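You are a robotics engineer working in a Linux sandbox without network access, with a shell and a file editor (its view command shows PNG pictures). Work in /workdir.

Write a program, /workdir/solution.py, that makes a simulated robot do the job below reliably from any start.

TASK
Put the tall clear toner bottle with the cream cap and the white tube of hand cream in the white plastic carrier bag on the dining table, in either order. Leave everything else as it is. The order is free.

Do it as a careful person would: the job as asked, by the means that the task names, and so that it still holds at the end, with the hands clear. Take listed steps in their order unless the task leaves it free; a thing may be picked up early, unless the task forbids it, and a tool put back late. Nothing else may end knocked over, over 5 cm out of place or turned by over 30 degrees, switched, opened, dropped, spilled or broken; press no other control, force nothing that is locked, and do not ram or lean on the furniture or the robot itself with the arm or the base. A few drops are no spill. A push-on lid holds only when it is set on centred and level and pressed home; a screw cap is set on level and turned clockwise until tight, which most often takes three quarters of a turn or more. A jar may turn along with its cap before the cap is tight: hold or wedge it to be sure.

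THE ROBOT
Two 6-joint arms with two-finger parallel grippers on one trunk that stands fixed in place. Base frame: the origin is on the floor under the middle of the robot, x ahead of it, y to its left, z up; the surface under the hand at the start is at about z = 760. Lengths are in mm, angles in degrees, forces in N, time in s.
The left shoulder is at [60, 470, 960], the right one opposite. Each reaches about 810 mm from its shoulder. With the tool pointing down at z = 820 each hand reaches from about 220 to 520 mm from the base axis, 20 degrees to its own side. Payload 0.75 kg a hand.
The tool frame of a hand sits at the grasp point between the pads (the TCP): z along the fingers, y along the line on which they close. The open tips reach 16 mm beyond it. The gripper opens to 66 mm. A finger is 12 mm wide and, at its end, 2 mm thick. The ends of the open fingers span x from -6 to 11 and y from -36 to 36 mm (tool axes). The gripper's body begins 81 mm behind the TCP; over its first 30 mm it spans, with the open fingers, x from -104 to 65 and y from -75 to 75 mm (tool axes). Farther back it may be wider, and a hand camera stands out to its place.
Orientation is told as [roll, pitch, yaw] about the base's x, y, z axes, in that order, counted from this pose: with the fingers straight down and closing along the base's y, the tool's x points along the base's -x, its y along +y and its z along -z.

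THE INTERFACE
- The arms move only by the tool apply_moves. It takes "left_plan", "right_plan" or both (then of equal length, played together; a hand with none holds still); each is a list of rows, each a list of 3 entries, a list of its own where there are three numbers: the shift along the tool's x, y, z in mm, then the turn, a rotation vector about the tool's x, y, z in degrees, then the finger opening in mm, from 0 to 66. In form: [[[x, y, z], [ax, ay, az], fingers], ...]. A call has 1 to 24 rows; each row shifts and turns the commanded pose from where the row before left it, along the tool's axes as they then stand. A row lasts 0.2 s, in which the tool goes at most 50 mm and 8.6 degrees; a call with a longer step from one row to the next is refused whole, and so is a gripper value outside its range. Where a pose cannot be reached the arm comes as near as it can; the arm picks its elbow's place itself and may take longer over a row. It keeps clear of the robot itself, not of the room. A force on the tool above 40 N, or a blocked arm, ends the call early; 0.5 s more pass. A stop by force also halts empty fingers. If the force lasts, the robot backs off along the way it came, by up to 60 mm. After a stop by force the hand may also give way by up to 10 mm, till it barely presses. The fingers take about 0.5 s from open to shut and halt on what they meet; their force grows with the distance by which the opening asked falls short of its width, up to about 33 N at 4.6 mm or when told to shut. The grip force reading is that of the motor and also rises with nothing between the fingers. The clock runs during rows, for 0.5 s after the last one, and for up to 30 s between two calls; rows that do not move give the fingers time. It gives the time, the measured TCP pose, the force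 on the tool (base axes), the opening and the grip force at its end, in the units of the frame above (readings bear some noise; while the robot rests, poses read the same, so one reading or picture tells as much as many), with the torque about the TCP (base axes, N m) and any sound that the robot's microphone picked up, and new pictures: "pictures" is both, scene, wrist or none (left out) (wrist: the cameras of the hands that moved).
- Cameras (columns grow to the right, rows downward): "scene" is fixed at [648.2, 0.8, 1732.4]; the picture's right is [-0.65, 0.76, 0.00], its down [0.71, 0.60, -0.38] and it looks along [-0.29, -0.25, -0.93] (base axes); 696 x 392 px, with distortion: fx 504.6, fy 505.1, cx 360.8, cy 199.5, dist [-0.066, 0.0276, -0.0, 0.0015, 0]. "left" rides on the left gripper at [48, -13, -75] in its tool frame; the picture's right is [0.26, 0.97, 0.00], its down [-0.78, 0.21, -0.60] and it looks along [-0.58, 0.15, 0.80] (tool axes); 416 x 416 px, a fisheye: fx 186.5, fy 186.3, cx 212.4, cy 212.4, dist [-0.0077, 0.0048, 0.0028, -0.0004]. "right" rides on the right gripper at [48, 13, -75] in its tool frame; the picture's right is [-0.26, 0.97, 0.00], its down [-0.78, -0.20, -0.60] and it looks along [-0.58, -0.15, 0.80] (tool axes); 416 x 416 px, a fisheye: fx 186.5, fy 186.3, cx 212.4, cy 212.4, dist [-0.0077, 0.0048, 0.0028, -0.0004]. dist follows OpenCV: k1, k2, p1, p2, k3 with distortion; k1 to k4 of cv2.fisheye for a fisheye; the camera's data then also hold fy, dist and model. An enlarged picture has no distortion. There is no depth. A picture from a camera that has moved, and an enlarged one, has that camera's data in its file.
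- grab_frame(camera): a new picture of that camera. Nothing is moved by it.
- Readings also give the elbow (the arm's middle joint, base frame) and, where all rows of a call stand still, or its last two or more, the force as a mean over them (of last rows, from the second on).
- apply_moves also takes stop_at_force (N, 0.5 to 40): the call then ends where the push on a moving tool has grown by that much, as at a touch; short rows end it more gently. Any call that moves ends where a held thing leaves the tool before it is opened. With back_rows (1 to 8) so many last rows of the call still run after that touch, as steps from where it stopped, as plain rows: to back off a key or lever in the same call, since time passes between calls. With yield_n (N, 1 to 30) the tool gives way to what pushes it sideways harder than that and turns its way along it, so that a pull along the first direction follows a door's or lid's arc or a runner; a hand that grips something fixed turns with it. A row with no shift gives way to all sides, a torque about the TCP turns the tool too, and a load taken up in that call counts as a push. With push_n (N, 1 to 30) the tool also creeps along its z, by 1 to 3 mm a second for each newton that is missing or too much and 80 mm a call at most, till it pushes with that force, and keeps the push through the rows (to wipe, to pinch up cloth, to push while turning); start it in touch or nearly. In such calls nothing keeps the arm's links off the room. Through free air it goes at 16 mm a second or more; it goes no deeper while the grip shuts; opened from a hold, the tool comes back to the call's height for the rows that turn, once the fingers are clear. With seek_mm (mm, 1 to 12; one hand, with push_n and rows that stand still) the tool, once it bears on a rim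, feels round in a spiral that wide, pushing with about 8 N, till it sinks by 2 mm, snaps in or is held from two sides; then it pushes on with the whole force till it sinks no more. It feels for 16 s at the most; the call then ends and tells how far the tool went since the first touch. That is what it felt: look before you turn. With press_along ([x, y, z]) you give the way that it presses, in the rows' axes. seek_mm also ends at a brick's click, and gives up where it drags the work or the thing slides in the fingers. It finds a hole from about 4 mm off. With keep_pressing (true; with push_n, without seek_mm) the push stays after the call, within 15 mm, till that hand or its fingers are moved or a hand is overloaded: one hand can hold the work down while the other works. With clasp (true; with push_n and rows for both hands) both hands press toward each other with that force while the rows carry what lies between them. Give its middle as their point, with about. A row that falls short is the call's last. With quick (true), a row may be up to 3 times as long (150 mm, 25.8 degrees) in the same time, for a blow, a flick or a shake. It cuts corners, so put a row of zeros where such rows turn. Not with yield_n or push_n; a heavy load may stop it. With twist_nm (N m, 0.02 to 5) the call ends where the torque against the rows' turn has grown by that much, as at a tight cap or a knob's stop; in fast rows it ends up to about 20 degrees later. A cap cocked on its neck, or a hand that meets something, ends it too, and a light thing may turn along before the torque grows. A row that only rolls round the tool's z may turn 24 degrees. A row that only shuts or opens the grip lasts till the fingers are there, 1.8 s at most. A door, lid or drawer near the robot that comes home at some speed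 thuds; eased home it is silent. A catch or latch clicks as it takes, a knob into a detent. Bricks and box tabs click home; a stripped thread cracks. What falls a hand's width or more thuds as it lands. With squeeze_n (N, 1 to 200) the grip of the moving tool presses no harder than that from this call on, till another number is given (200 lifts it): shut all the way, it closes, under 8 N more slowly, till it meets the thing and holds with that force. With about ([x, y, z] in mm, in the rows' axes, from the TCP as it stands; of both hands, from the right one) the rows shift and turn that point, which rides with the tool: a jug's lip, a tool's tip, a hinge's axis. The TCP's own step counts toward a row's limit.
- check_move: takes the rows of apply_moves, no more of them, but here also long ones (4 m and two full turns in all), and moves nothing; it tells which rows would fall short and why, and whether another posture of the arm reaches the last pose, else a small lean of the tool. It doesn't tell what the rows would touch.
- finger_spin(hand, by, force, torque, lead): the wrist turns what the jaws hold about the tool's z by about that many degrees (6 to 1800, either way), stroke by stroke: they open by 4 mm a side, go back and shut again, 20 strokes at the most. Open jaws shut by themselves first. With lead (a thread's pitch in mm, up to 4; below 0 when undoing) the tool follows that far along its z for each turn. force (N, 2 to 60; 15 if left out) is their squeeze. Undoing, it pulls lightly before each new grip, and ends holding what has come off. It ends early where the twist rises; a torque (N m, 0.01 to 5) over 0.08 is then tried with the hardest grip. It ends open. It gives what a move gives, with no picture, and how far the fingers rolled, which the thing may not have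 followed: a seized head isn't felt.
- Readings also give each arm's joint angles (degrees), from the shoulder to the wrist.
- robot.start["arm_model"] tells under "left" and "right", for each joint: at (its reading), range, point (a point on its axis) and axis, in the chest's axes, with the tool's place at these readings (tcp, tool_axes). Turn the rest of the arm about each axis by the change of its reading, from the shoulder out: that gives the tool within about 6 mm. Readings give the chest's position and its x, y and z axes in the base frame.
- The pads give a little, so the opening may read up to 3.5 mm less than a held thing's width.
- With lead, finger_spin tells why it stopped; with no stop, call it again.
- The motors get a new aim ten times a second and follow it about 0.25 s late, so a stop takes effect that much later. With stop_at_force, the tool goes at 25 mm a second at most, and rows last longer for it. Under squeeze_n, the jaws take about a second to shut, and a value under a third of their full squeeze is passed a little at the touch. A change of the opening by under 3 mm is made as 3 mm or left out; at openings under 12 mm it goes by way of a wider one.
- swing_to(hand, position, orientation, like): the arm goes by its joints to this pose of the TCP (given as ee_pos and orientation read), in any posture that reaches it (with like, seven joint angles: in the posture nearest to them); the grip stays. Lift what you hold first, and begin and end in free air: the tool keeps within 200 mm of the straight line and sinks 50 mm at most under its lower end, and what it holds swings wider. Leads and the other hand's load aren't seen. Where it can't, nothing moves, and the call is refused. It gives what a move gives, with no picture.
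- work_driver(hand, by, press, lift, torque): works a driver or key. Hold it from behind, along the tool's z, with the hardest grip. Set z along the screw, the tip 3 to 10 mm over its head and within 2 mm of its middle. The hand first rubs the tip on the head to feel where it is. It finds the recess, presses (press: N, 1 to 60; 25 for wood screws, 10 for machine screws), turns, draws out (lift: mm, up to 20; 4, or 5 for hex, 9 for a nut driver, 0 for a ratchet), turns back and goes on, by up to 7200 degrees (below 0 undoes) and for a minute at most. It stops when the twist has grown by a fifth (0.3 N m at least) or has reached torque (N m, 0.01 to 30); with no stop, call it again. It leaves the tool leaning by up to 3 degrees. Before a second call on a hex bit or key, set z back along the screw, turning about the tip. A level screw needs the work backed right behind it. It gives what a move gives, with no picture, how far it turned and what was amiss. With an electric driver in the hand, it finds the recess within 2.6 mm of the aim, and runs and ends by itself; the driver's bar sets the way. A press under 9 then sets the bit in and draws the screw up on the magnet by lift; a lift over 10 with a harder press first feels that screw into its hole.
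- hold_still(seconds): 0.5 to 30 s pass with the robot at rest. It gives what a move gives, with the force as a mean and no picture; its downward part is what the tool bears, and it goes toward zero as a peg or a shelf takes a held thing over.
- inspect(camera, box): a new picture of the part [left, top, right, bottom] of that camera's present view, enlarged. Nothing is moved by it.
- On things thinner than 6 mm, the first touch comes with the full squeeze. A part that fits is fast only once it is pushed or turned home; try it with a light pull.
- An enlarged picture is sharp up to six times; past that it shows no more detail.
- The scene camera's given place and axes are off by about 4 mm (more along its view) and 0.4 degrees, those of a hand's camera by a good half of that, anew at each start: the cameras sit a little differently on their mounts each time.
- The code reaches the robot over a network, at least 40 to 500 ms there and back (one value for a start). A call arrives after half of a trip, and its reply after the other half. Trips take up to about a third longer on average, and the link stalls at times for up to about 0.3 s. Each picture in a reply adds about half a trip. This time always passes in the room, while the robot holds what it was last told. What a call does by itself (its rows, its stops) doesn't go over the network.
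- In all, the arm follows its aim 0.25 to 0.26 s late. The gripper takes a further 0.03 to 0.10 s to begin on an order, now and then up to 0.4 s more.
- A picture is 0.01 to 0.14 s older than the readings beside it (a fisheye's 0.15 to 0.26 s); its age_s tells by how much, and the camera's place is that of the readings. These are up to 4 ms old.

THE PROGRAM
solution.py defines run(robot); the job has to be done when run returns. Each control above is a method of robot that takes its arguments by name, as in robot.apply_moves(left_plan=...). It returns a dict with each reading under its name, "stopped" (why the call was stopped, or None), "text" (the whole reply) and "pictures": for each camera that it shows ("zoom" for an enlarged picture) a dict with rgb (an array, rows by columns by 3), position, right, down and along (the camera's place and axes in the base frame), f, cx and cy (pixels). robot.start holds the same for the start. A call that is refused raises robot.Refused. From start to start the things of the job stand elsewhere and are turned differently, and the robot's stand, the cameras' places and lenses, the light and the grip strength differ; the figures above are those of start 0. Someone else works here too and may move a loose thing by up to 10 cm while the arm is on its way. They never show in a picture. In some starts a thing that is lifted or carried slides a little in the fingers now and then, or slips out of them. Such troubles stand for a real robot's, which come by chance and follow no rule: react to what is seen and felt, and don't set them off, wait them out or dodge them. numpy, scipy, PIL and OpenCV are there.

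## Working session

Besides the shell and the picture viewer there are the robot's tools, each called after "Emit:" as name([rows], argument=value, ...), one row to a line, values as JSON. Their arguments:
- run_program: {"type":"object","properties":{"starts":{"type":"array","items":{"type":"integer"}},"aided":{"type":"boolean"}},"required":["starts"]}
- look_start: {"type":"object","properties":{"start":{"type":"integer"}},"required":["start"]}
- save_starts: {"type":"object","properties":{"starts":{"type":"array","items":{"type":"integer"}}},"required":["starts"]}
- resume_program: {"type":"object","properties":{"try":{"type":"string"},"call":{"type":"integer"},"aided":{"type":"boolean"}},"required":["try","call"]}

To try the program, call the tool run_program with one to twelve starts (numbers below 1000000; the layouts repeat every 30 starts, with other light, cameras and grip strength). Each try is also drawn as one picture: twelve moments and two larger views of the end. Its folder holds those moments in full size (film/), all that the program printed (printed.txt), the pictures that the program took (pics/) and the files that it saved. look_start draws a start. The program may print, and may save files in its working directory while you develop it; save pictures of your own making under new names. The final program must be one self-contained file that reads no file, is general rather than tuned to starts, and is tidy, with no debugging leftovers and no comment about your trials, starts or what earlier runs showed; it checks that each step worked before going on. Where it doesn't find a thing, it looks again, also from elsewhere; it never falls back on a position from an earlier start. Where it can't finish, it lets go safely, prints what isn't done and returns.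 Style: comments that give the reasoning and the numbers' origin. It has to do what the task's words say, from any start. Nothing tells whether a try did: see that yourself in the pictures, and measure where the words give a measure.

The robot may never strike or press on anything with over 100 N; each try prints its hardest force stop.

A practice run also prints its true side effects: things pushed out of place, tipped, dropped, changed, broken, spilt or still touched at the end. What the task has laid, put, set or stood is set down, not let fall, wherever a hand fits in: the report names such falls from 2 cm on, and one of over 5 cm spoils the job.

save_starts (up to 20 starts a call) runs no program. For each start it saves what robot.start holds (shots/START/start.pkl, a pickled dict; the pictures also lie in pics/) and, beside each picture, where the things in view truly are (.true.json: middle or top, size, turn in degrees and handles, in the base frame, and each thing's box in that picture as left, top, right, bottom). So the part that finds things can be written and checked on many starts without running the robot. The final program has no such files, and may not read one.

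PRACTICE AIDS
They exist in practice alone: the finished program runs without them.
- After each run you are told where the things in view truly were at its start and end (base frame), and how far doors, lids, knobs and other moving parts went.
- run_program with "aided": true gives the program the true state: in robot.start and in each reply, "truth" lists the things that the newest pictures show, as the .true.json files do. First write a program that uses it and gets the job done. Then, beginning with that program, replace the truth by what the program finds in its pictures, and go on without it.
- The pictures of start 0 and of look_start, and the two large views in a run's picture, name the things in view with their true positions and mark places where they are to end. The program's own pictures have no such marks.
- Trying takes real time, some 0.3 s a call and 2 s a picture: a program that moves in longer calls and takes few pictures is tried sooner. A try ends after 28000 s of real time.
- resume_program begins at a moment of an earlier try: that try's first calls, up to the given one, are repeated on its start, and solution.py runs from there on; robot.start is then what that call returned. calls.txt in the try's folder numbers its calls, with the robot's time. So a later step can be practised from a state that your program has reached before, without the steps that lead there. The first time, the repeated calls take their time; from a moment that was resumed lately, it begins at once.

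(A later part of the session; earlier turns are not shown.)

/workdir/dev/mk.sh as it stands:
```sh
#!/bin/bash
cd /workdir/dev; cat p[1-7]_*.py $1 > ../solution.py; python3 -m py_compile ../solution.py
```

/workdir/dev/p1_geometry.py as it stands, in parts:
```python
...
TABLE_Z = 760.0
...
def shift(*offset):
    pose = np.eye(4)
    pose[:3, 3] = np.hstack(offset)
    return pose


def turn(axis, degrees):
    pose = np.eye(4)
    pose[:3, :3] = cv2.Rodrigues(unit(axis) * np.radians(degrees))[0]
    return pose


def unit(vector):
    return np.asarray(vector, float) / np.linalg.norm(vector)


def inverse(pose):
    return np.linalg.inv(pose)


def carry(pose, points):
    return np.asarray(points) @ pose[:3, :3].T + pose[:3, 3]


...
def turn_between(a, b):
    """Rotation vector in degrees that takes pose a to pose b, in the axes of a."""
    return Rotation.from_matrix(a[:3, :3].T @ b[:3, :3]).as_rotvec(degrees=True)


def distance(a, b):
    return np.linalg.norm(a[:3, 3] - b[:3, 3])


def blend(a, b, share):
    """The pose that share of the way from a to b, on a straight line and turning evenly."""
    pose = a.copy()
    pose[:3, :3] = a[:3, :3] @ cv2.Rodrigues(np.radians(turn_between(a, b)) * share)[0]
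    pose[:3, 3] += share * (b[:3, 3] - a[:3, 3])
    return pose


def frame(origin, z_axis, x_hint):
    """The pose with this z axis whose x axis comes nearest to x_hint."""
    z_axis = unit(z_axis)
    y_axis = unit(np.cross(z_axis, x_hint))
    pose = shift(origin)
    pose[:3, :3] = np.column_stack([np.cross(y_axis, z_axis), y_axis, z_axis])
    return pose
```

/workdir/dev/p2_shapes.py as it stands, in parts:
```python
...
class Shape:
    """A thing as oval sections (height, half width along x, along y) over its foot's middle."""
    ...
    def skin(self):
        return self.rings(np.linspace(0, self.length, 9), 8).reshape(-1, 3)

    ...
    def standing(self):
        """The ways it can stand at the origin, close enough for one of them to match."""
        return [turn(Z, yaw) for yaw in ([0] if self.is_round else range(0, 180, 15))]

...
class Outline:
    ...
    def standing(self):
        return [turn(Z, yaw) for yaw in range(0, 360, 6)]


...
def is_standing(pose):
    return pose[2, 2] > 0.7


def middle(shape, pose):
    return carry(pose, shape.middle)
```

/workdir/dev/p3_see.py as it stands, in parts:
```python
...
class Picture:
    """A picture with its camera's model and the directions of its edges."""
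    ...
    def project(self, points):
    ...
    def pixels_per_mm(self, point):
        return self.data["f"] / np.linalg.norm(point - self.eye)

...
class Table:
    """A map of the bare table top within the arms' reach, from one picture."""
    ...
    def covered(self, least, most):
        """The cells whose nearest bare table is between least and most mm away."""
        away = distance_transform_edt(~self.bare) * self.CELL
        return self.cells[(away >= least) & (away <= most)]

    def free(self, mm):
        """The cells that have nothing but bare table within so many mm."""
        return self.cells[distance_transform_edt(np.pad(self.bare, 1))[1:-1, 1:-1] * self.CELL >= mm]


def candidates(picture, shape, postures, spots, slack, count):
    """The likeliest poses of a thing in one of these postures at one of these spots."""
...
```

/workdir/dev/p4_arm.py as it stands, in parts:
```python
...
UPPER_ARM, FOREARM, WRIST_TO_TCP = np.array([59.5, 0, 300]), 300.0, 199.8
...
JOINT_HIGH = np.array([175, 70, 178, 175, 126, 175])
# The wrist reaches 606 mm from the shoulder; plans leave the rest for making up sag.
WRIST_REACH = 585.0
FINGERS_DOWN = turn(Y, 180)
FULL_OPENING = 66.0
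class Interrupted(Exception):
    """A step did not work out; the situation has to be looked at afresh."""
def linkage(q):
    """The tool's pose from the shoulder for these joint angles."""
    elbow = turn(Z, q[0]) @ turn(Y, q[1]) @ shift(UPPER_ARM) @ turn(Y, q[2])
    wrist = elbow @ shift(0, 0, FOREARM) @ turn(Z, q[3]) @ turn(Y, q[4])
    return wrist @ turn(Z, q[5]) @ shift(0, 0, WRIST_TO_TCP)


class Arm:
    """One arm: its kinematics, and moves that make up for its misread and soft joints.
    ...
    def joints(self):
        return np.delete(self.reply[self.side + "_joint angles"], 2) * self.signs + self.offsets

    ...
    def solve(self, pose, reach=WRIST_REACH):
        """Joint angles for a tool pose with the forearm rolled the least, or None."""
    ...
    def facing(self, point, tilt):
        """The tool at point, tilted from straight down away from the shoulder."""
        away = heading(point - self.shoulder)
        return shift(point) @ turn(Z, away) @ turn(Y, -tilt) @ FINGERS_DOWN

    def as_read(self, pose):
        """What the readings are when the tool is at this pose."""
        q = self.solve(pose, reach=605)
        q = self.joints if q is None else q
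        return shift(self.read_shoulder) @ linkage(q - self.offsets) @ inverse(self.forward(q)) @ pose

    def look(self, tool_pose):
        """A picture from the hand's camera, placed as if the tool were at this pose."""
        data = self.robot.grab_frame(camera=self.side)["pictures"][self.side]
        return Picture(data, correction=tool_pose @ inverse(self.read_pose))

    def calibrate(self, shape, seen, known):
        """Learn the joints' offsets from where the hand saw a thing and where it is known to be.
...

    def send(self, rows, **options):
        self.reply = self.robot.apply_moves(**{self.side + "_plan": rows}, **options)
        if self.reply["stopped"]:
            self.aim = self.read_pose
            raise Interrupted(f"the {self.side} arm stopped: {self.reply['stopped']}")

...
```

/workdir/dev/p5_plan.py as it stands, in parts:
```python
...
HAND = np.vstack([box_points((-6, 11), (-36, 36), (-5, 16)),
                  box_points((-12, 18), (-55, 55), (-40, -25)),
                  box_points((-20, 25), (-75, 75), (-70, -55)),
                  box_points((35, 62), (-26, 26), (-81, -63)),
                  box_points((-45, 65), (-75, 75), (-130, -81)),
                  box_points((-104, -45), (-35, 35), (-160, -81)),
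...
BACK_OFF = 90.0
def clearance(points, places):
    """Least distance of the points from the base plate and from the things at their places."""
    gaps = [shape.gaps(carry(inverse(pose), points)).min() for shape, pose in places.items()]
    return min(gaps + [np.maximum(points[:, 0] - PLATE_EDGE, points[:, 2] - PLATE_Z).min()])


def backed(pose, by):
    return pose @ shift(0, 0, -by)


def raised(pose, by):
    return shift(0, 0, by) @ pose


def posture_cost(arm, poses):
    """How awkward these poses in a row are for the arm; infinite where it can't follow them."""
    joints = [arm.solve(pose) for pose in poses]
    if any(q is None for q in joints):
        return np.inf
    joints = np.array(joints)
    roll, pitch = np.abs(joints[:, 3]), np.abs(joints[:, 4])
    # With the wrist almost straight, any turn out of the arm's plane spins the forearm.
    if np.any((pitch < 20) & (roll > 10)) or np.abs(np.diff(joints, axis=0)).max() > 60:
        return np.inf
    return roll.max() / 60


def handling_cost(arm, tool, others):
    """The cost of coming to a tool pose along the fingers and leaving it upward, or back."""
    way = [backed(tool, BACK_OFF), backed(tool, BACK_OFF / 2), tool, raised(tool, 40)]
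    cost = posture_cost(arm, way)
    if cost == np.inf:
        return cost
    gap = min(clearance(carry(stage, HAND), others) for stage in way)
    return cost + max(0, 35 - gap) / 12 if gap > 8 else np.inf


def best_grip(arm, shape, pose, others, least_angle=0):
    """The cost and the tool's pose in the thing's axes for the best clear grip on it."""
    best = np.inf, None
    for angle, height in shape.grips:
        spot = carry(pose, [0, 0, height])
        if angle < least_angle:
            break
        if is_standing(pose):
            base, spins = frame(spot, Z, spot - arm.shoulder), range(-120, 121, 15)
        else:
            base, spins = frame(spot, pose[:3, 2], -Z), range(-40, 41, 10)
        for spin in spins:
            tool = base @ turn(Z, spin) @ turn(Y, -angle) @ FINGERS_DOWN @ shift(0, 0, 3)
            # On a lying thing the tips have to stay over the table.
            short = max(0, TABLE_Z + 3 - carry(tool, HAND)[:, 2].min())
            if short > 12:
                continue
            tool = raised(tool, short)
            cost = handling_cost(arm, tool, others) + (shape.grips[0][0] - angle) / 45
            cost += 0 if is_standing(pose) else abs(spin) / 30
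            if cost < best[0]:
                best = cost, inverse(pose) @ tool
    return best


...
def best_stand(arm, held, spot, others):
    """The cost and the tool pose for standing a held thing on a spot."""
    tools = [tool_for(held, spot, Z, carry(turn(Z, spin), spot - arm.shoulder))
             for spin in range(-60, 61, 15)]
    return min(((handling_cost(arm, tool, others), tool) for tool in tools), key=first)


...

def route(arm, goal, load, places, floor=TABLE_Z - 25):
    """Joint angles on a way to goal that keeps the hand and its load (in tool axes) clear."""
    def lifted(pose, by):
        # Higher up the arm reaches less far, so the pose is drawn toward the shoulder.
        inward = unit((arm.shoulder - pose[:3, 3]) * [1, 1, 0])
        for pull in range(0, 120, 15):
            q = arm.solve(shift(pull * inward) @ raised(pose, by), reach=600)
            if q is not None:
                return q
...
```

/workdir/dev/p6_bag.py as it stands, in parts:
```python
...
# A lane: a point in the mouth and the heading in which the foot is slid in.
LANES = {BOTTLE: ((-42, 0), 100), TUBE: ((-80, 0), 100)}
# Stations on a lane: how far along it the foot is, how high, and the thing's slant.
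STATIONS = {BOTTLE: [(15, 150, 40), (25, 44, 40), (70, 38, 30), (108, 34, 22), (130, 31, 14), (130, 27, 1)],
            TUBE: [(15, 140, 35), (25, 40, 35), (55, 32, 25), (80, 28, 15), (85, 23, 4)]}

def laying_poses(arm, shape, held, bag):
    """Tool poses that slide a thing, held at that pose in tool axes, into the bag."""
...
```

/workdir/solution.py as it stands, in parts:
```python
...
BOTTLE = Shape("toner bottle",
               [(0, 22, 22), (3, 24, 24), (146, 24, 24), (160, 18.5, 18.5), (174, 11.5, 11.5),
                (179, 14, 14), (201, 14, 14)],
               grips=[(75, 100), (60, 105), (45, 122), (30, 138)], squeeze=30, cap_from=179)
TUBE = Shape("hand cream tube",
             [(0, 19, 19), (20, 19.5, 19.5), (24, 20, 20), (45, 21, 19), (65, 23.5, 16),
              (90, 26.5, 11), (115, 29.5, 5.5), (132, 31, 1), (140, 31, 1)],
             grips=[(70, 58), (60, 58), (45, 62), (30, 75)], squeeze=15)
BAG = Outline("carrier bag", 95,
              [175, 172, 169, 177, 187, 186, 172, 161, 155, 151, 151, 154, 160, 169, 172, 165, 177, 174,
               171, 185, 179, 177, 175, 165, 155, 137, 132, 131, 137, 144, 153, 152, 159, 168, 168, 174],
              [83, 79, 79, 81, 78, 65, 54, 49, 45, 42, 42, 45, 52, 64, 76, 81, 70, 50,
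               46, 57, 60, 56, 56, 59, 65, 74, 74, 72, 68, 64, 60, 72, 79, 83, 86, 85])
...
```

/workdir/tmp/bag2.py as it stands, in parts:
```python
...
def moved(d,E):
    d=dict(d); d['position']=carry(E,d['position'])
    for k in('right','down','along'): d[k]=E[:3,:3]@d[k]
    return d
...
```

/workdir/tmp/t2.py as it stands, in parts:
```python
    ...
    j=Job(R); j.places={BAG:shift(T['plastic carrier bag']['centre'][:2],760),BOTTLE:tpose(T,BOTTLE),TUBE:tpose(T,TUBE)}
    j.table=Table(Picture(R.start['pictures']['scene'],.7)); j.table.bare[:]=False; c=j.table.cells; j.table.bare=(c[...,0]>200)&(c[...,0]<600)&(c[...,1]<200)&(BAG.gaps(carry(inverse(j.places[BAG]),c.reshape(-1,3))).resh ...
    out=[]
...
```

```bash
cd /workdir/dev && python3 - <<'E'
def sub(f, a, b):
    s = open(f).read(); assert s.count(a) == 1, (f, a, s.count(a)); open(f, 'w').write(s.replace(a, b))
def cut(f, a, b, new):
    s = open(f).read(); i = s.index(a); j = s.index(b, i) if b else len(s); open(f, 'w').write(s[:i] + new + s[j:])

sub('p4_arm.py', """# The wrist reaches 606 mm from the shoulder; plans leave the rest for making up sag.
WRIST_REACH = 585.0""", """# The wrist reaches 606 mm from the shoulder.  Toward that the elbow's friction reads as ever
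# more force on the tool, and would end a move at 40 N.
WRIST_REACH = 578.0""")
cut('p4_arm.py', "    def send(self", None, '''    def call(self, control, **arguments):
        try:
            self.reply = control(**arguments)
        except self.robot.Refused as refusal:
            self.aim = self.read_pose
            raise Interrupted(f"the {self.side} arm was refused a move: {refusal}") from refusal
        if self.reply["stopped"] or "out of reach" in self.reply["text"]:
            self.aim = self.read_pose
        if self.reply["stopped"]:
            raise Interrupted(f"the {self.side} arm stopped: {self.reply['stopped']}")

    def swing(self, q):
        """Go by the joints, which unlike rows passes through a straight wrist."""
        q = q - self.offsets
        self.aim = shift(self.read_shoulder) @ linkage(q)
        angles = Rotation.from_matrix((self.aim @ FINGERS_DOWN)[:3, :3]).as_euler("xyz", degrees=True)
        self.call(self.robot.swing_to, hand=self.side, position=self.aim[:3, 3].tolist(),
                  orientation=angles.tolist(), like=np.insert(q * self.signs, 2, 0).tolist())

    def command(self, aim, step):
        """Command the tool straight to a read pose, by step mm and 4 degrees a row at most."""
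        angle = np.linalg.norm(turn_between(self.aim, aim))
        count = min(int(max(distance(self.aim, aim) / step, angle / 4)) + 1, 24)
        way = [blend(self.aim, aim, i / count) for i in range(count + 1)]
        rows = [[(inverse(a) @ b)[:3, 3].tolist(), turn_between(a, b).tolist(), self.opening]
                for a, b in zip(way, way[1:])]
        self.aim = aim
        self.call(self.robot.apply_moves, **{self.side + "_plan": rows})

    def reach(self, pose, step=15, tolerance=3.0, tries=4):
        """Go straight to a pose, then aim beyond it by what the soft joints fall short."""
        goal = self.as_read(pose)
        for _ in range(tries):
            now = self.read_pose
            if distance(now, goal) < tolerance and np.linalg.norm(turn_between(now, goal)) < 3:
                break
            aim = self.aim.copy()
            aim[:3, :3] = goal[:3, :3] @ now[:3, :3].T @ aim[:3, :3]
            aim[:3, 3] += goal[:3, 3] - now[:3, 3]
            # Sag and friction account for up to 40 mm; more would only press on something.
            aim = blend(goal, aim, min(1.0, 40 / max(distance(goal, aim), 1e-6)))
            while (np.linalg.norm(carry(aim, -WRIST_TO_TCP * Z) - self.read_shoulder) > 600
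                   and distance(goal, aim) > 1):
                aim = blend(goal, aim, 0.7)
            self.command(aim, step)
        if distance(self.read_pose, goal) > tolerance + 20:
            raise Interrupted(f"the {self.side} hand does not get where it is sent")

    def set_fingers(self, opening, **options):
        self.opening = opening
        rows = [[[0, 0, 0], [0, 0, 0], opening]] * 3
        self.call(self.robot.apply_moves, **{self.side + "_plan": rows}, **options)
''')

cut('p5_plan.py', "    joints = np.array(joints)\n    roll", "def handling_cost", '''    joints = np.array(joints)
    bend, roll, pitch = joints[:, 2], np.abs(joints[:, 3]), joints[:, 4] * np.sign(joints[0, 4])
    # With the wrist almost straight, any turn out of the arm's plane spins the forearm.
    if pitch.min() < 8 or np.any((pitch < 20) & (roll > 10)) or np.abs(np.diff(joints, axis=0)).max() > 60:
        return np.inf
    return roll.max() / 60 + max(0, 22 - pitch.min()) / 20 + max(0, 65 - bend.min()) / 30


''')
sub('p5_plan.py', """            cost += 0 if is_standing(pose) else abs(spin) / 30
""", """            cost += 0 if is_standing(pose) else abs(spin) / 30
            # Taken by its flat faces, a tube is a wedge that works its way out of the fingers.
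            cost += 0 if shape.is_round else 0.6 * (tool[:3, 1] @ pose[:3, 1])**2
""")
cut('p5_plan.py', "def route(", None, '''def joints_between(stops, degrees):
    """Joint angles from stop to stop in even steps of at most so many degrees."""
    return np.vstack([np.linspace(a, b, int(np.abs(b - a).max() / degrees) + 2)[1:]
                      for a, b in zip(stops, stops[1:])])


def route(arm, goal, load, places, floor=TABLE_Z - 25):
    """Joint angles on a way to goal that keeps the hand and its load (in tool axes) clear."""
    def lifted(pose, by):
        # Higher up the arm reaches less far, so the pose is drawn toward the shoulder.
        inward = unit((arm.shoulder - pose[:3, 3]) * [1, 1, 0])
        for pull in range(0, 150, 15):
            q = arm.solve(shift(pull * inward) @ raised(pose, by), reach=565)
            if q is not None:
                return q
        return None

    points = np.vstack([HAND, *load])
    start, end = arm.pose, arm.solve(goal, reach=595)
    best_score, best = -np.inf, None
    for rise_start, rise_end in sorted(product((0, 60, 120, 180, 240), repeat=2), key=sum):
        effort = (rise_start + rise_end) / 100
        stops = [arm.joints] + [lifted(pose, rise) for pose, rise in
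                                ((start, rise_start), (goal, rise_end)) if rise] + [end]
        if best_score >= -effort or any(q is None for q in stops):
            continue
        worst = 0
        for pose in map(arm.forward, joints_between(stops, 4)):
            placed = carry(pose, points)
            gap = min(clearance(placed, places), placed[:, 2].min() - floor)
            # The ends of the way may be tight; elsewhere 50 mm cover the arm's sag.
            worst = min(worst, gap - min(50, distance(pose, start) / 3, distance(pose, goal) / 3))
        if worst - effort > best_score:
            best_score, best = worst - effort, stops
    if best is None:
        raise Interrupted(f"the {arm.side} arm has no way to its next pose")
    return joints_between(best, 50)


def viewpoint(arm, point, tilts):
    """A pose over all the things with the fingers pointing at a spot, at one of these tilts."""
    for tilt, away in product(tilts, (280, 320, 360, 420, 500)):
        pose = backed(arm.facing(point, tilt), away)
        if pose[2, 3] > TABLE_Z + BOTTLE.length + 65 and arm.solve(pose, reach=560) is not None:
            return pose
    raise Interrupted(f"the {arm.side} arm has nowhere to look from")
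''')
sub('p6_bag.py', "TUBE: [(15, 140, 35), (25, 40, 35), (55, 32, 25), (80, 28, 15), (85, 23, 4)]}",
    "TUBE: [(15, 140, 35), (25, 46, 35), (55, 42, 25), (82, 38, 14), (85, 23, 1)]}")
sub('p6_bag.py', "TUBE: ((-80, 0), 100)", "TUBE: ((-76, 0), 100)")
E
cat > p7_job.py <<'E'


# -------------------------------------------------------------------------------- the job

SURE, LIKELY = 0.55, 0.2


class Job:
    """What is known about the table, and the steps that change it."""

    def __init__(self, robot):
        self.robot = robot
        self.left, self.right = Arm(robot, "left"), Arm(robot, "right")
        self.scene = self.table = None
        self.places = {}
        self.to_do = [BOTTLE, TUBE]
        # The arm at work, the thing in its fingers, and that thing's pose in tool axes.
        self.arm = self.load = self.held = None
        # The poses, last first, by which that arm's hand gets out from among the things.
        self.way_out = []

    def others(self, shape):
        return {other: pose for other, pose in self.places.items() if other is not shape}

    # ----- looking

    def look_down(self):
        self.scene = Picture(self.robot.grab_frame(camera="scene")["pictures"]["scene"], grain=0.7)

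    def enlarged(self, shape, pose, margin):
        """A close view of a thing from the scene camera, with margin mm round it."""
        pixels = self.scene.project(carry(pose, shape.skin()))
        margin *= self.scene.pixels_per_mm(pose[:3, 3])
        low = np.clip(pixels.min(0) - margin, 0, self.scene.size - 20)
        high = np.clip(pixels.max(0) + margin, low + 20, self.scene.size)
        reply = self.robot.inspect(camera="scene", box=[int(v) for v in (*low, *high)])
        return Picture(reply["pictures"]["zoom"], grain=1.5)

    def find_bag(self):
        guesses = candidates(self.scene, BAG, BAG.standing(), self.table.covered(70, 200), 4, 3)
        if BAG in self.places:
            guesses.append(self.places[BAG])
        score, pose = max((fit(self.scene, BAG, guess, [12, 12, 0, 0, 0, 4], draws=3000)
                           for guess in guesses), key=first)
        if score < 0.35:
            raise Interrupted("the bag is not to be seen")
        self.places[BAG] = pose

    def find(self, shape, picture, postures):
        """Where on the table a thing is, or None."""
        spots = Table(picture).covered(0, 90)
        for guess in candidates(picture, shape, postures, spots, 2.5 if is_standing(postures[0]) else 4, 6):
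            if clearance(middle(shape, guess)[None], self.others(shape)) < 0:
                continue
            close = self.enlarged(shape, guess, 35) if picture is self.scene else picture
            spin = 0 if shape.is_round and is_standing(guess) else 10
            score, pose = fit(close, shape, guess, [6, 6, 0, 0, 0, spin], draws=3000)
            if score > SURE:
                return pose
        return None

    def survey(self):
        """Get the arms out of the way, and find the bag and all that is not yet in it."""
        for arm in (self.left, self.right):
            self.park(arm)
        self.look_down()
        self.table = Table(self.scene)
        self.find_bag()
        self.places = {BAG: self.places[BAG]}
        for postures in (Shape.standing, Shape.lying):
            for shape in self.to_do:
                if shape not in self.places:
                    pose = self.find(shape, self.scene, postures(shape))
                    if pose is not None:
                        self.places[shape] = pose

    def sight(self, arm, shape, pose, error):
        """Where the hand's camera sees a thing that should be within about error mm of pose."""
        spin = 0 if shape.is_round and is_standing(pose) else 4
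        score, seen = fit(arm.look(arm.pose), shape, pose, [error, error, error / 3, 2.5, 2.5, spin])
        if score < LIKELY:
            raise Interrupted(f"the {arm.side} hand does not see the {shape.name} where it was")
        return seen

    def take_bearings(self, arm, shape, tilts):
        """Calibrate an arm from above, where its errors can't yet knock anything over."""
        known = self.places[shape]
        self.travel(arm, viewpoint(arm, middle(shape, known), tilts))
        if shape is not BAG:
            self.confirm_place(shape)
        arm.calibrate(shape, self.sight(arm, shape, known, 20), known)

    def confirm_place(self, shape):
        """Make sure by the scene camera, unless the arm hides it, that a thing has not moved."""
        known = self.places[shape]
        spin = 0 if shape.is_round and is_standing(known) else 20
        score, pose = fit(self.enlarged(shape, known, 110), shape, known, [45, 45, 0, 0, 0, spin])
        if score > SURE and distance(pose, known) > 10:
            self.places[shape] = pose
            raise Interrupted(f"the {shape.name} has been moved")

    def check_grip(self):
        """Measure how the thing sits in the fingers now."""
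        arm, shape = self.arm, self.load
        self.check_load()
        picture = arm.look(np.eye(4))
        spread = [10, 1.5, 8, 1 if shape.is_round else 8, 8, 1.5]
        results = []
        for slid, deeper in ((0, 0), (25, 10), (55, 25), (80, 30)):
            guess = shift(0, 0, -deeper) @ self.held @ shift(0, 0, -slid)
            score, held = fit(picture, shape, guess, spread, pivot=np.zeros(3), draws=6000)
            results.append((score - 0.03 * bool(slid), held))
        score, held = max(results, key=first)
        if score > LIKELY:
            self.held = held

    def check_load(self):
        if self.arm.width < 3:
            shape, self.load = self.load, None
            raise Interrupted(f"the {shape.name} is not in the fingers")

    # ----- moving

    def travel(self, arm, goal, **options):
        load = [carry(self.held, self.load.skin())] if self.load and arm is self.arm else []
        for q in route(arm, goal, load, self.places, **options):
            arm.swing(q)

    def park(self, arm):
        """Beside its own shoulder an arm hides nothing from the scene camera."""
        goal = arm.facing(arm.shoulder + [240, 90 * np.sign(arm.shoulder[1]), 140], 0)
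        if distance(arm.pose, goal) > 60:
            self.travel(arm, goal, floor=TABLE_Z + BOTTLE.length)

    def withdraw(self):
        while self.way_out:
            self.arm.reach(self.way_out.pop(), tolerance=10, tries=2)

    def pick(self, arm, shape, grip):
        self.arm = arm
        if arm.opening < FULL_OPENING:
            arm.set_fingers(FULL_OPENING)
        if arm is self.right and not arm.sightings:
            self.take_bearings(arm, BAG, (10, 20, 30, 40))
        self.take_bearings(arm, shape, (50, 40, 30, 20, 10))
        known = pose = self.places[shape]
        self.travel(arm, backed(pose @ grip, BACK_OFF))
        self.confirm_place(shape)
        seen = self.sight(arm, shape, pose, 10)
        in_tool = inverse(arm.pose) @ seen
        arm.calibrate(shape, seen, known)
        seen = arm.pose @ in_tool
        for back in (BACK_OFF - 20, 45, 0):
            spot = grip[:3, 3]
            pose = shift(carry(seen, spot) - carry(known, spot)) @ known
            if distance(pose, known) > 30:
                raise Interrupted(f"the {shape.name} has been moved")
            self.way_out = [backed(pose @ grip, BACK_OFF)]
            arm.reach(backed(pose @ grip, back))
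            if back:
                seen = self.sight(arm, shape, pose, 6)
        self.load, self.held = shape, inverse(arm.pose) @ pose
        arm.set_fingers(0, squeeze_n=shape.squeeze)
        self.check_load()
        del self.places[shape]
        self.way_out = [raised(pose @ grip, 40)]
        self.withdraw()
        self.check_grip()

    def free_spot(self, arm, shape, held, near):
        """A spot where this arm can stand a thing and the right hand can take it to the bag."""
        others = self.others(shape)
        spots = self.table.free(70)
        best = np.inf, None
        for spot in spots[np.all(spots[:, :2] % 40 == 0, axis=1)]:
            cost, tool = best_stand(arm, held, spot, others)
            cost += np.linalg.norm(spot - near) / 500
            if cost < best[0] and clearance(carry(tool @ held, shape.skin()), others) > 60:
                cost += best_grip(self.right, shape, tool @ held, others, least_angle=60)[0]
                best = min(best, (cost, spot), key=first)
        if best[1] is None:
            raise Interrupted(f"there is no room to stand the {shape.name}")
        return best[1]

    def stand(self, spot):
        arm, shape = self.arm, self.load
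        self.travel(arm, raised(best_stand(arm, self.held, spot, self.places)[1], 45))
        self.check_grip()
        tool = best_stand(arm, self.held, spot, self.places)[1]
        self.way_out = [raised(tool, 45)]
        arm.reach(raised(tool, 12), step=10)
        arm.reach(raised(tool, -3), step=5, tries=1)
        self.places[shape] = arm.pose @ self.held
        self.let_go(FULL_OPENING, BACK_OFF)

    def let_go(self, opening, back):
        self.load, self.way_out = None, [backed(self.arm.pose, by) for by in (back, 45)]
        self.arm.set_fingers(opening)
        self.withdraw()

    def lay_in_bag(self):
        arm, shape = self.arm, self.load
        self.travel(arm, laying_poses(arm, shape, self.held, self.places[BAG])[0])
        self.check_grip()
        for pose in laying_poses(arm, shape, self.held, self.places[BAG]):
            arm.reach(pose, tolerance=5, tries=3)
            self.way_out.append(pose)
            self.check_load()
        laid = arm.pose @ self.held
        self.to_do.remove(shape)
        self.let_go(min(arm.width + 14, FULL_OPENING), 110)
        score, seen = fit(arm.look(arm.pose), shape, laid, [10, 10, 4, 3, 3, 8])

    # ----- deciding

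    def step(self):
        """Take one thing to the bag, or else to where the right hand can get it."""
        shapes = [shape for shape in self.to_do if shape in self.places]
        if not shapes:
            raise Interrupted("nothing is to be seen")
        direct = [(*best_grip(self.right, shape, self.places[shape], self.others(shape), 60), shape)
                  for shape in shapes]
        cost, grip, shape = min(direct, key=first)
        if cost < np.inf:
            self.pick(self.right, shape, grip)
            self.lay_in_bag()
            return
        relays = [(*best_grip(arm, shape, self.places[shape], self.others(shape)), arm, shape)
                  for arm in (self.left, self.right) for shape in shapes]
        cost, grip, arm, shape = min(relays, key=first)
        if cost == np.inf:
            raise Interrupted("no hand has a clear grip")
        spot = self.free_spot(arm, shape, inverse(grip), self.places[shape][:3, 3])
        self.pick(arm, shape, grip)
        self.stand(spot)

    def recover(self):
        """After an interruption, get the hand out and stand what it holds on the table."""
        self.withdraw()
        if self.load:
            self.check_grip()
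            self.stand(self.free_spot(self.arm, self.load, self.held, self.arm.pose[:3, 3]))


def run(robot):
    job = Job(robot)
    for _ in range(8):
        try:
            job.recover()
            job.survey()
            if not job.to_do:
                print("Both things are in the bag.")
                return
            job.step()
        except Interrupted as reason:
            print(f"Looking again, because {reason}.")
    print("Not in the bag:", ", ".join(shape.name for shape in job.to_do))
E
cat > x_log.py <<'E'


# ===== development harness (not part of the final program) =====
import pickle, sys, time, traceback
np.set_printoptions(precision=1, suppress=True, linewidth=200)
LOG = {'fits': [], 'calls': []}; STATE = {'T': {}, 't': 0}
OUT = open('log.txt', 'w'); _print = print
def say(*a): _print(*a, file=OUT, flush=True)
def print(*a): _print(*a); say('SAYS', *a)
def tpose(sh):
    T = STATE['T']
    if sh is BAG: return shift(T['plastic carrier bag']['centre'][:2], 760) if 'plastic carrier bag' in T else None
    if sh.name not in T: return None
    t = T[sh.name]
    if sh is BOTTLE and 'toner bottle cap' in T:
        a = unit(np.array(T['toner bottle cap']['centre']) - t['centre']); return frame(np.array(t['centre']) - 99 * a, a, X if abs(a[0]) < .9 else Y)
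    return shift(np.array(t['centre']) - sh.length / 2 * Z) @ turn(Z, t['yaw'])
def I(v): return '[' + ' '.join(str(int(round(x))) for x in v) + ']'
def brief():
    T = STATE['T']; out = ''
    for n in ('toner bottle', 'hand cream tube', 'plastic carrier bag'):
        if n in T:
            s = f" {n[:3]}{I(T[n]['centre'])}" + (f"t{T[n]['tilt']}" if 'tilt' in T[n] else '')
            if STATE.get(n) != s: out += s
            STATE[n] = s
    return out
def stack(): return [f.name for f in traceback.extract_stack()[:-2] if f.name in dir(Job) and f.filename == __file__]
class Spy:
    def __init__(s, robot): s.r = robot; s.start = robot.start; s.Refused = robot.Refused; s.n = 0
    def __getattr__(s, name):
        def call(**kw):
            if 'hook' in STATE: STATE['hook'](s.r, name, kw, stack())
            r = getattr(s.r, name)(**kw); s.n += 1
            STATE['T'].update({t['name']: t for t in r.get('truth', [])}); STATE['t'] = r.get('t', STATE['t'])
            who = stack()
            if name in ('apply_moves', 'swing_to'):
                h = kw.get('hand') or ('left' if 'left_plan' in kw else 'right'); a = getattr(STATE['job'], h); old = a.reply; a.reply = r
                odd = [l[:200] for l in r['text'].splitlines() if not l.startswith(('left_', 'right_', 'chest', 't:', 'right joints', 'left joints', 'stops so'))]
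                say(f"#{s.n} t{r['t']:.0f} {'/'.join(w[:8] for w in who[-2:])} {h[0]}{len(kw[h + '_plan']) if name == 'apply_moves' else 'S'} w{a.width} {I(a.pose[:3, 3])} d{I((a.aim - a.read_pose)[:3, 3])} F{np.linalg.norm(r[h + '_wrist_force']):.0f}{brief()}", *odd)
                LOG['calls'].append((s.n, who, h, a.joints - a.offsets, a.pose, a.width, dict(STATE['T']), r[h + '_wrist_force'])); a.reply = old
            return r
        return call
_fit = fit
def fit(picture, shape, guess, spread, **kw):
    score, pose = _fit(picture, shape, guess, spread, **kw)
    who = stack(); job = STATE['job']
    P = tpose(shape); msg = ''
    if who[-1] == 'check_grip':
        a = pose[:3, 2]; s0 = -pose[:3, 3] @ a
        msg = f"s {s0:.0f} off {I(pose[:3, 3] + s0 * a)} ang {np.degrees(np.arctan2(-a[2], -a[0])):.0f}"
        if P is not None: msg += f" err {I(middle(shape, job.arm.pose @ pose) - middle(shape, P))}"
    elif P is not None: msg = f"err {I(middle(shape, pose) - middle(shape, P))}"
    say(f"     fit {'/'.join(w[:8] for w in who[-2:])} {shape.name[:3]} {score:.2f} moved {I(middle(shape, pose) - middle(shape, guess))} {msg}")
    d = dict(picture.data); d['position'] = picture.eye; d['right'], d['down'], d['along'] = picture.axes
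    LOG['fits'].append((who, shape.name, d, guess, spread, kw, score, pose, dict(STATE['T']), job.arm and job.arm.pose, job.arm and job.arm.width))
    return score, pose
def wrapm(cls, name, before=None, after=None):
    f = getattr(cls, name)
    def g(self, *a, **k):
        if before: before(self, *a)
        r = f(self, *a, **k)
        if after: after(self, *a)
        return r
    setattr(cls, name, g)
wrapm(Arm, 'calibrate', after=lambda self, *a: say('     cal', self.side, self.offsets, self.shoulder - self.read_shoulder))
wrapm(Job, '__init__', before=lambda self, robot: STATE.update(job=self))
def _pick(self, arm, shape, grip):
    tool = self.places[shape] @ grip
    say('PICK', arm.side, shape.name, I(self.places[shape][:3, 3]), 'standing' if is_standing(self.places[shape]) else 'LYING', 'angle %.0f' % np.degrees(np.arccos(-grip[2, 2])), 'h %.0f' % grip[2, 3], 'across %.0f' % np.degrees(np.arccos(abs(grip[0, 1]))), 'q', I(arm.solve(tool)), 'cost %.2f' % handling_cost(arm, tool, self.others(shape)))
wrapm(Job, 'pick', before=_pick)
_run = run
def run(robot):
    try: _run(Spy(robot))
    finally: pickle.dump(LOG, open('log.pkl', 'wb'))
E
cd /workdir; cat tmp/t2.py | head -50
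```

```text
exec(open('/workdir/tmp/lib.py').read())
for s in range(30):
    class R: start=pickle.load(open(f'shots/{s}/start.pkl','rb'))
    T=json.load(open(f'shots/{s}/pics/000_scene.true.json')); T=T if isinstance(T,list) else T['things']; T={t['name']:t for t in T}
    j=Job(R); j.places={BAG:shift(T['plastic carrier bag']['centre'][:2],760),BOTTLE:tpose(T,BOTTLE),TUBE:tpose(T,TUBE)}
    j.table=Table(Picture(R.start['pictures']['scene'],.7)); j.table.bare[:]=False; c=j.table.cells; j.table.bare=(c[...,0]>200)&(c[...,0]<600)&(c[...,1]<200)&(BAG.gaps(carry(inverse(j.places[BAG]),c.reshape(-1,3))).reshape(c.shape[:2])>0)
    out=[]
    def pick(arm,shape,grip):
        tool=j.places[shape]@grip; out.append(f"{arm.side[0]} {shape.name[:4]} a{np.degrees(np.arccos(-grip[2,2])):.0f} c{handling_cost(arm,tool,j.others(shape)):.1f}"); viewpoint(arm,middle(BAG,j.places[BAG]) if arm is j.right else middle(shape,j.places[shape]))
        j.arm,j.load,j.held=arm,shape,inverse(grip); del j.places[shape]
    def lay(): w=laying_poses(j.right,j.load,j.held,j.places[BAG]); out.append('bag lean %.0f |'%np.degrees(np.arcsin(abs(w[-1][2,1])))); j.to_do.remove(j.load)
    def stand(spot): j.places[j.load]=shift(spot); out.append(f'{spot[:2]} |')
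    j.pick,j.lay_in_bag,j.stand=pick,lay,stand
    t=time.time()
    try:
        for _ in range(5):
            if j.to_do: j.step()
    except Interrupted as e: out.append(str(e))
    print(s,*out,'%.1fs'%(time.time()-t))
```

```bash
cd /workdir; sed -i 's/viewpoint(arm,middle(BAG,j.places\[BAG\]) if arm is j.right else middle(shape,j.places\[shape\]))/viewpoint(j.right,middle(BAG,j.places[BAG]),(10,20,30,40)); viewpoint(arm,middle(shape,j.places[shape]),(50,40,30,20,10))/' tmp/t2.py; python3 tmp/t2.py; bash dev/mk.sh x_log.py
```

```text
0 r hand a60 c0.0 bag lean 0 | r tone a75 c0.6 bag lean 9 | 0.1s
1 r tone a75 c1.2 bag lean 12 | r hand a70 c0.8 bag lean 3 | 0.0s
2 r tone a75 c1.1 bag lean 12 | l hand a60 c0.4 [440.  80.] | r hand a70 c0.0 bag lean 3 | 0.8s
3 r tone a75 c0.6 bag lean 18 | r hand a70 c0.8 bag lean 9 | 0.0s
4 r hand a70 c0.1 bag lean 15 | r tone a75 c1.2 bag lean 24 | 0.0s
5 r tone a60 c0.2 bag lean 12 | r hand a70 c0.1 bag lean 3 | 0.0s
6 r hand a70 c1.3 bag lean 3 | r tone a60 c2.2 bag lean 12 | 0.0s
7 r hand a60 c0.7 bag lean 0 | r tone a75 c1.2 bag lean 9 | 0.1s
8 r hand a70 c0.1 bag lean 0 | r tone a75 c0.7 bag lean 9 | 0.0s
9 r tone a75 c0.0 bag lean 12 | r hand a70 c0.3 bag lean 3 | 0.0s
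10 r hand a70 c0.7 bag lean 0 | r tone a75 c1.2 bag lean 9 | 0.1s
11 r tone a60 c2.1 bag lean 12 | l hand a70 c0.8 [440.  80.] | r hand a70 c0.0 bag lean 3 | 0.9s
12 r tone a75 c0.4 bag lean 12 | l hand a70 c0.0 [480.  40.] | r hand a70 c0.0 bag lean 3 | 0.8s
13 r tone a75 c0.0 bag lean 24 | l hand a70 c0.0 [440.  80.] | r hand a70 c0.0 bag lean 15 | 0.8s
14 r tone a75 c0.0 bag lean 12 | r hand a70 c0.3 bag lean 3 | 0.0s
15 r tone a60 c3.4 bag lean 12 | r hand a70 c0.7 bag lean 3 | 0.0s
16 r tone a75 c0.0 bag lean 12 | l hand a70 c0.0 [480.  40.] | r hand a70 c0.0 bag lean 3 | 0.8s
17 r hand a70 c0.6 bag lean 0 | r tone a60 c2.4 bag lean 9 | 0.0s
18 r tone a75 c1.4 bag lean 18 | l hand a70 c0.0 [440.  80.] | r hand a70 c0.0 bag lean 9 | 0.8s
19 r tone a60 c0.4 bag lean 12 | r hand a70 c1.3 bag lean 3 | 0.0s
20 l tone a75 c0.9 [440.  80.] | r tone a75 c0.0 bag lean 18 | l hand a70 c0.0 [440.  80.] | r hand a70 c0.0 bag lean 9 | 1.7s
21 r tone a75 c0.7 bag lean 12 | l hand a70 c0.8 [440.  80.] | r hand a70 c0.0 bag lean 3 | 0.9s
22 r tone a75 c0.0 bag lean 12 | l hand a70 c0.0 [480.  40.] | r hand a70 c0.0 bag lean 3 | 0.8s
23 r tone a75 c0.0 bag lean 9 | r hand a70 c0.0 bag lean 0 | 0.0s
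24 r tone a75 c1.3 bag lean 12 | r hand a70 c0.0 bag lean 3 | 0.0s
25 r hand a70 c0.0 bag lean 9 | r tone a75 c1.5 bag lean 18 | 0.0s
26 r hand a70 c0.1 bag lean 3 | r tone a75 c1.7 bag lean 12 | 0.1s
27 r tone a75 c0.6 bag lean 9 | r hand a70 c2.7 bag lean 0 | 0.0s
28 r tone a75 c1.1 bag lean 18 | r hand a70 c0.4 bag lean 9 | 0.0s
29 r tone a60 c0.7 bag lean 12 | r hand a70 c0.3 bag lean 3 | 0.0s
```

Emit:
run_program(starts=[17,7,15,20], aided=true)

```text
start 17: the program ran to its end; ended at 201 s after 166 calls; force stops 0; side effects: none; picture: runs/014_start17/film.png
truly, at the start (base frame, mm): toner bottle middle [219.0, 11.0, 859.0], turned -85.0 degrees; plastic carrier bag middle [644.0, -297.0, 806.0]; hand cream tube middle [532.0, 81.0, 830.0], turned -93.0 degrees; toner bottle cap middle [219.0, 11.0, 953.0], turned -85.0 degrees
truly, at the end (base frame, mm): toner bottle middle [576.0, -269.0, 783.0], turned -175.0 degrees; plastic carrier bag middle [618.0, -302.0, 797.0]; hand cream tube middle [513.0, -300.0, 773.0], turned -178.0 degrees
truly, parts that move: wipe pack lid turns from 0 (shut) to 160 (open) degrees: -0 at the start, -0 to -0 on the way, -0 at the end
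Looking again, because the right arm stopped: stopped in row 2 (right hand): the held thing left the tool; the commanded pose is now the measured one.
Looking again, because the right arm was refused a move: it found no way there; nothing moved.
Both things are in the bag.

start 7: the program ran to its end; ended at 165 s after 123 calls; force stops 0; side effects: none; picture: runs/014_start7/film.png
truly, at the start (base frame, mm): toner bottle middle [281.0, 61.0, 859.0], turned 90.0 degrees; plastic carrier bag middle [644.0, -297.0, 806.0]; hand cream tube middle [357.0, -64.0, 830.0], turned -115.0 degrees; toner bottle cap middle [281.0, 61.0, 953.0], turned 90.0 degrees
truly, at the end (base frame, mm): toner bottle middle [569.0, -258.0, 783.0], turned -176.0 degrees; plastic carrier bag middle [614.0, -303.0, 795.0]; hand cream tube middle [513.0, -301.0, 773.0], turned -173.0 degrees
truly, parts that move: wipe pack lid turns from 0 (shut) to 160 (open) degrees: -0 at the start, -0 to -0 on the way, -0 at the end
Looking again, because the right arm stopped: stopped in row 1 (right hand): the held thing left the tool; the commanded pose is now the measured one.
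Both things are in the bag.

start 15: the program ran to its end; ended at 45 s after 41 calls; force stops 0; side effects: toner bottle is still touched; picture: runs/014_start15/film.png
truly, at the start (base frame, mm): toner bottle middle [257.0, 74.0, 859.0], turned -86.0 degrees; plastic carrier bag middle [644.0, -247.0, 806.0]; hand cream tube middle [332.0, 97.0, 830.0], turned -71.0 degrees; toner bottle cap middle [257.0, 74.0, 953.0], turned -86.0 degrees
truly, at the end (base frame, mm): toner bottle middle [258.0, 70.0, 902.0], turned -86.0 degrees; plastic carrier bag middle [644.0, -247.0, 806.0]; hand cream tube middle [332.0, 97.0, 830.0], turned -71.0 degrees; toner bottle cap middle [257.0, 70.0, 997.0], turned -86.0 degrees
Looking again, because the right arm was refused a move: it found no way there; nothing moved.
Looking again, because the right arm was refused a move: it found no way there; nothing moved.
Looking again, because the right arm was refused a move: it found no way there; nothing moved.
Looking again, because the right arm was refused a move: it found no way there; nothing moved.
Looking again, because the right arm was refused a move: it found no way there; nothing moved.
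Looking again, because the right arm was refused a move: it found no way there; nothing moved.
Looking again, because the right arm was refused a move: it found no way there; nothing moved.
Looking again, because the right arm was refused a move: it found no way there; nothing moved.
Not in the bag: toner bottle, hand cream tube

start 20: the program ran to its end; ended at 141 s after 126 calls; force stops 1, the hardest at 40 N; side effects: cream tube on the floor; cream tube was dropped, not set down; hand cream tube was let fall 80 cm into its place; picture: runs/014_start20/film.png
truly, at the start (base frame, mm): toner bottle middle [389.0, 298.0, 859.0], turned 148.0 degrees; plastic carrier bag middle [644.0, -198.0, 806.0]; hand cream tube middle [527.0, 289.0, 830.0], turned -144.0 degrees; toner bottle cap middle [389.0, 298.0, 953.0], turned 148.0 degrees
truly, at the end (base frame, mm): toner bottle middle [585.0, -161.0, 784.0], turned -171.0 degrees; plastic carrier bag middle [629.0, -172.0, 801.0]
truly, parts that move: wipe pack lid turns from 0 (shut) to 160 (open) degrees: -0 at the start, -0 to -0 on the way, -0 at the end
Looking again, because the left arm was refused a move: it found no way there; nothing moved.
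Looking again, because the left arm was refused a move: it found no way there; nothing moved.
Looking again, because the left arm was refused a move: it found no way there; nothing moved.
Looking again, because the left arm stopped: stopped in row 1 (left hand): the force on the tool passed its limit at 40 N (the readings are from after the stop); the commanded pose is now the measured one.
Looking again, because nothing is to be seen.
Looking again, because nothing is to be seen.
Looking again, because nothing is to be seen.
Not in the bag: hand cream tube
```

```bash
cd /workdir; cat > tmp/lg.sh <<'E'
#!/bin/bash
# compact view of a log: best check_grip fit only, no bag/find fits
python3 - "$@" <<'P'
import sys,re
L=open(f'/workdir/runs/{sys.argv[1]}/log.txt').read().splitlines()
a=int(sys.argv[2]) if len(sys.argv)>2 else 0; b=int(sys.argv[3]) if len(sys.argv)>3 else 1e9
n=0; grp=[]
for l in L:
    m=re.match(r'#(\d+)',l)
    if m: n=int(m[1])
    if 'check_gr' in l and 'fit' in l: grp.append(l); continue
    if grp and a<=n<=b+1: print(max(grp,key=lambda l:float(l.split()[3])))
    grp=[]
    if 'find_bag' in l and float(l.split()[3])<0.42: continue
    if a<=n<=b: print(l.replace('pick/pick','pick').replace('step/','')[:220])
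P
E
chmod +x tmp/lg.sh; tmp/lg.sh 014_start20 68 112; echo; tmp/lg.sh 014_start15 20 42
```

```text
#68 t78 pick r2 w65.9 [446 -14 878] d[2 5 8] F14
#69 t79 pick r1 w65.9 [445 -12 877] d[1 4 8] F12
     fit pick/sight ton 0.40 moved [-1 0 -1] err [0 -5 -1]
#71 t80 pick r2 w65.9 [458 6 871] d[2 5 8] F16
     fit pick/sight ton 0.37 moved [2 1 2] err [1 -4 1]
#73 t82 pick r4 w65.9 [487 43 858] d[4 3 9] F19
#74 t84 pick r3 w42.6 [487 44 857] d[3 3 9] F15 ton[483 46 859]t0
#75 t85 pick/withdraw r3 w42.6 [487 41 870] d[5 2 39] F22 ton[481 44 871]t1
#76 t86 pick/withdraw r2 w42.6 [490 42 898] d[4 1 41] F20 ton[484 45 899]t1
     fit pick/check_gr ton 0.27 moved [-5 2 0] s 92 off [0 0 -1] ang 18 err [4 -4 6]
#78 t88 lay_in_b/travel rS w42.6 [490 41 974] d[0 1 44] F11 ton[484 45 974]t3
#79 t89 lay_in_b/travel rS w42.6 [541 -25 959] d[3 0 38] F10 ton[534 -17 962]t31
#80 t90 lay_in_b/travel rS w42.6 [581 -136 972] d[4 -1 27] F13 ton[576 -128 973]t49
#81 t92 lay_in_b/travel rS w42.6 [587 -267 1005] d[1 -3 23] F15 ton[582 -257 1008]t52
#82 t92 lay_in_b/travel rS w42.6 [611 -258 957] d[6 0 12] F26 ton[606 -250 958]t52
     fit lay_in_b/check_gr ton 0.36 moved [-6 1 -4] s 86 off [1 1 -4] ang 14 err [6 -17 10]
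#84 t94 lay_in_b r2 w42.6 [618 -258 961] d[3 2 11] F26 ton[613 -249 963]t49
#85 t96 lay_in_b r8 w42.6 [614 -247 859] d[3 2 8] F7 ton[608 -238 860]t49 pla[644 -198 805]
#86 t98 lay_in_b r3 w42.6 [604 -212 834] d[4 5 11] F24 ton[600 -205 836]t59
#87 t99 lay_in_b r3 w42.6 [600 -178 822] d[4 5 11] F16 ton[595 -171 824]t67 pla[644 -197 805]
#88 t100 lay_in_b r3 w42.6 [597 -154 811] d[3 0 7] F6 ton[592 -148 813]t75 pla[639 -185 805]
#89 t101 lay_in_b r1 w42.6 [596 -158 806] d[3 0 8] F6 ton[591 -152 808]t75 pla[636 -184 803]
#90 t102 lay_in_b r4 w42.6 [598 -161 786] d[1 0 5] F18 ton[594 -157 787]t93 pla[643 -169 801]
#91 t103 lay_in_b/let_go r3 w55.8 [599 -160 789] d[0 0 3] F9 ton[593 -156 783]t90 pla[639 -167 801]
#92 t104 let_go/withdraw r3 w56.5 [580 -174 800] d[6 1 31] F24 ton[585 -161 784]t90 pla[629 -172 801]
#93 t106 let_go/withdraw r2 w56.5 [586 -174 824] d[7 2 34] F10
#94 t107 let_go/withdraw r5 w56.5 [575 -189 893] d[2 -1 28] F22
     fit lay_in_b ton 0.35 moved [-11 1 4] err [4 -11 10]
#96 t109 park/travel rS w56.5 [502 -229 1108] d[-5 -4 26] F9
#97 t110 park/travel rS w56.5 [478 -377 1116] d[-7 -3 14] F18
#98 t111 park/travel rS w56.5 [406 -494 1110] d[-6 -1 10] F16
#99 t112 park/travel rS w56.5 [305 -565 1095] d[-5 1 5] F12
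     fit survey/find_bag car 0.73 moved [0 2 0] err [1 -6 0]
     fit survey/find_bag car 0.68 moved [35 12 0] err [1 -6 0]
     fit survey/find_bag car 0.68 moved [-15 24 0] err [3 -7 0]
     fit survey/find han 0.34 moved [1 -1 0] err [181 -937 817]
     fit survey/find han 0.26 moved [2 -1 0] err [382 -662 817]
     fit survey/find han 0.30 moved [-6 -5 0] err [149 -591 817]
     fit survey/find han 0.31 moved [13 7 0] err [173 -354 817]
     fit survey/find han 0.34 moved [-3 0 0] err [-253 -1200 757]
     fit survey/find han 0.38 moved [-1 0 0] err [-251 -745 757]
SAYS Looking again, because nothing is to be seen.
     fit survey/find_bag car 0.73 moved [2 1 0] err [3 -7 0]
     fit survey/find_bag car 0.68 moved [36 11 0] err [2 -7 0]
     fit survey/find_bag car 0.73 moved [1 -1 0] err [2 -7 0]
     fit survey/find han 0.34 moved [2 0 0] err [182 -936 817]
     fit survey/find han 0.26 moved [1 -1 0] err [381 -662 817]
     fit survey/find han 0.30 moved [-6 -10 0] err [149 -591 817]
     fit survey/find han 0.28 moved [14 0 0] err [174 -381 817]
     fit survey/find han 0.33 moved [-3 0 0] err [-253 -1200 757]
     fit survey/find han 0.37 moved [4 -1 0] err [-191 -322 757]
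SAYS Looking again, because nothing is to be seen.
     fit survey/find_bag car 0.72 moved [1 1 0] err [2 -7 0]
     fit survey/find_bag car 0.69 moved [35 12 0] err [1 -6 0]
     fit survey/find_bag car 0.73 moved [-1 1 0] err [1 -6 0]
     fit survey/find han 0.33 moved [1 -1 0] err [181 -937 817]
     fit survey/find han 0.31 moved [-6 0 0] err [149 -591 817]
     fit survey/find han 0.19 moved [3 6 0] err [-242 -1205 817]
     fit survey/find han 0.26 moved [2 -1 0] err [382 -662 817]
     fit survey/find han 0.44 moved [-1 2 0] err [-251 -628 757]
     fit survey/find han 0.33 moved [-3 -1 0] err [-253 -1201 757]
     fit survey/find han 0.37 moved [-1 0 0] err [-251 -860 757]
     fit survey/find han 0.37 moved [-1 -5 0] err [-251 -657 757]
     fit survey/find han 0.37 moved [4 0 0] err [-191 -322 757]
SAYS Looking again, because nothing is to be seen.
SAYS Not in the bag: hand cream tube

#20 t24 pick r2 w65.9 [234 49 882] d[3 7 9] F15
     fit pick/sight ton 0.35 moved [2 -1 1] err [0 5 -3]
#22 t26 pick r4 w65.9 [257 83 861] d[3 5 8] F16
#23 t27 pick r3 w42.4 [259 83 861] d[2 4 8] F14 ton[258 74 859]t0
#24 t28 pick/withdraw r3 w42.4 [259 81 879] d[2 3 30] F18 ton[258 72 878]t2
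#25 t29 pick/withdraw r2 w42.4 [260 81 903] d[1 3 27] F19 ton[259 72 901]t0
     fit pick/check_gr ton 0.35 moved [4 0 0] s 107 off [3 -2 -5] ang 31 err [-1 4 -6]
SAYS Looking again, because the right arm was refused a move: it found no way there; nothing moved.
     fit recover/check_gr ton 0.37 moved [0 0 0] s 107 off [3 -2 -5] ang 31 err [0 4 -6]
SAYS Looking again, because the right arm was refused a move: it found no way there; nothing moved.
     fit recover/check_gr ton 0.36 moved [0 0 -1] s 107 off [3 -2 -5] ang 31 err [0 4 -6]
SAYS Looking again, because the right arm was refused a move: it found no way there; nothing moved.
     fit recover/check_gr ton 0.37 moved [0 0 -1] s 107 off [4 -2 -6] ang 31 err [0 3 -6]
SAYS Looking again, because the right arm was refused a move: it found no way there; nothing moved.
     fit recover/check_gr ton 0.36 moved [-3 0 -2] s 103 off [3 -2 -6] ang 30 err [0 4 -2]
SAYS Looking again, because the right arm was refused a move: it found no way there; nothing moved.
     fit recover/check_gr ton 0.36 moved [2 0 1] s 105 off [4 -2 -6] ang 30 err [-1 4 -4]
SAYS Looking again, because the right arm was refused a move: it found no way there; nothing moved.
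     fit recover/check_gr ton 0.37 moved [1 0 0] s 106 off [4 -2 -6] ang 31 err [-1 4 -6]
SAYS Looking again, because the right arm was refused a move: it found no way there; nothing moved.
     fit recover/check_gr ton 0.37 moved [-2 0 -1] s 103 off [4 -2 -6] ang 30 err [0 4 -3]
SAYS Looking again, because the right arm was refused a move: it found no way there; nothing moved.
SAYS Not in the bag: toner bottle, hand cream tube
```

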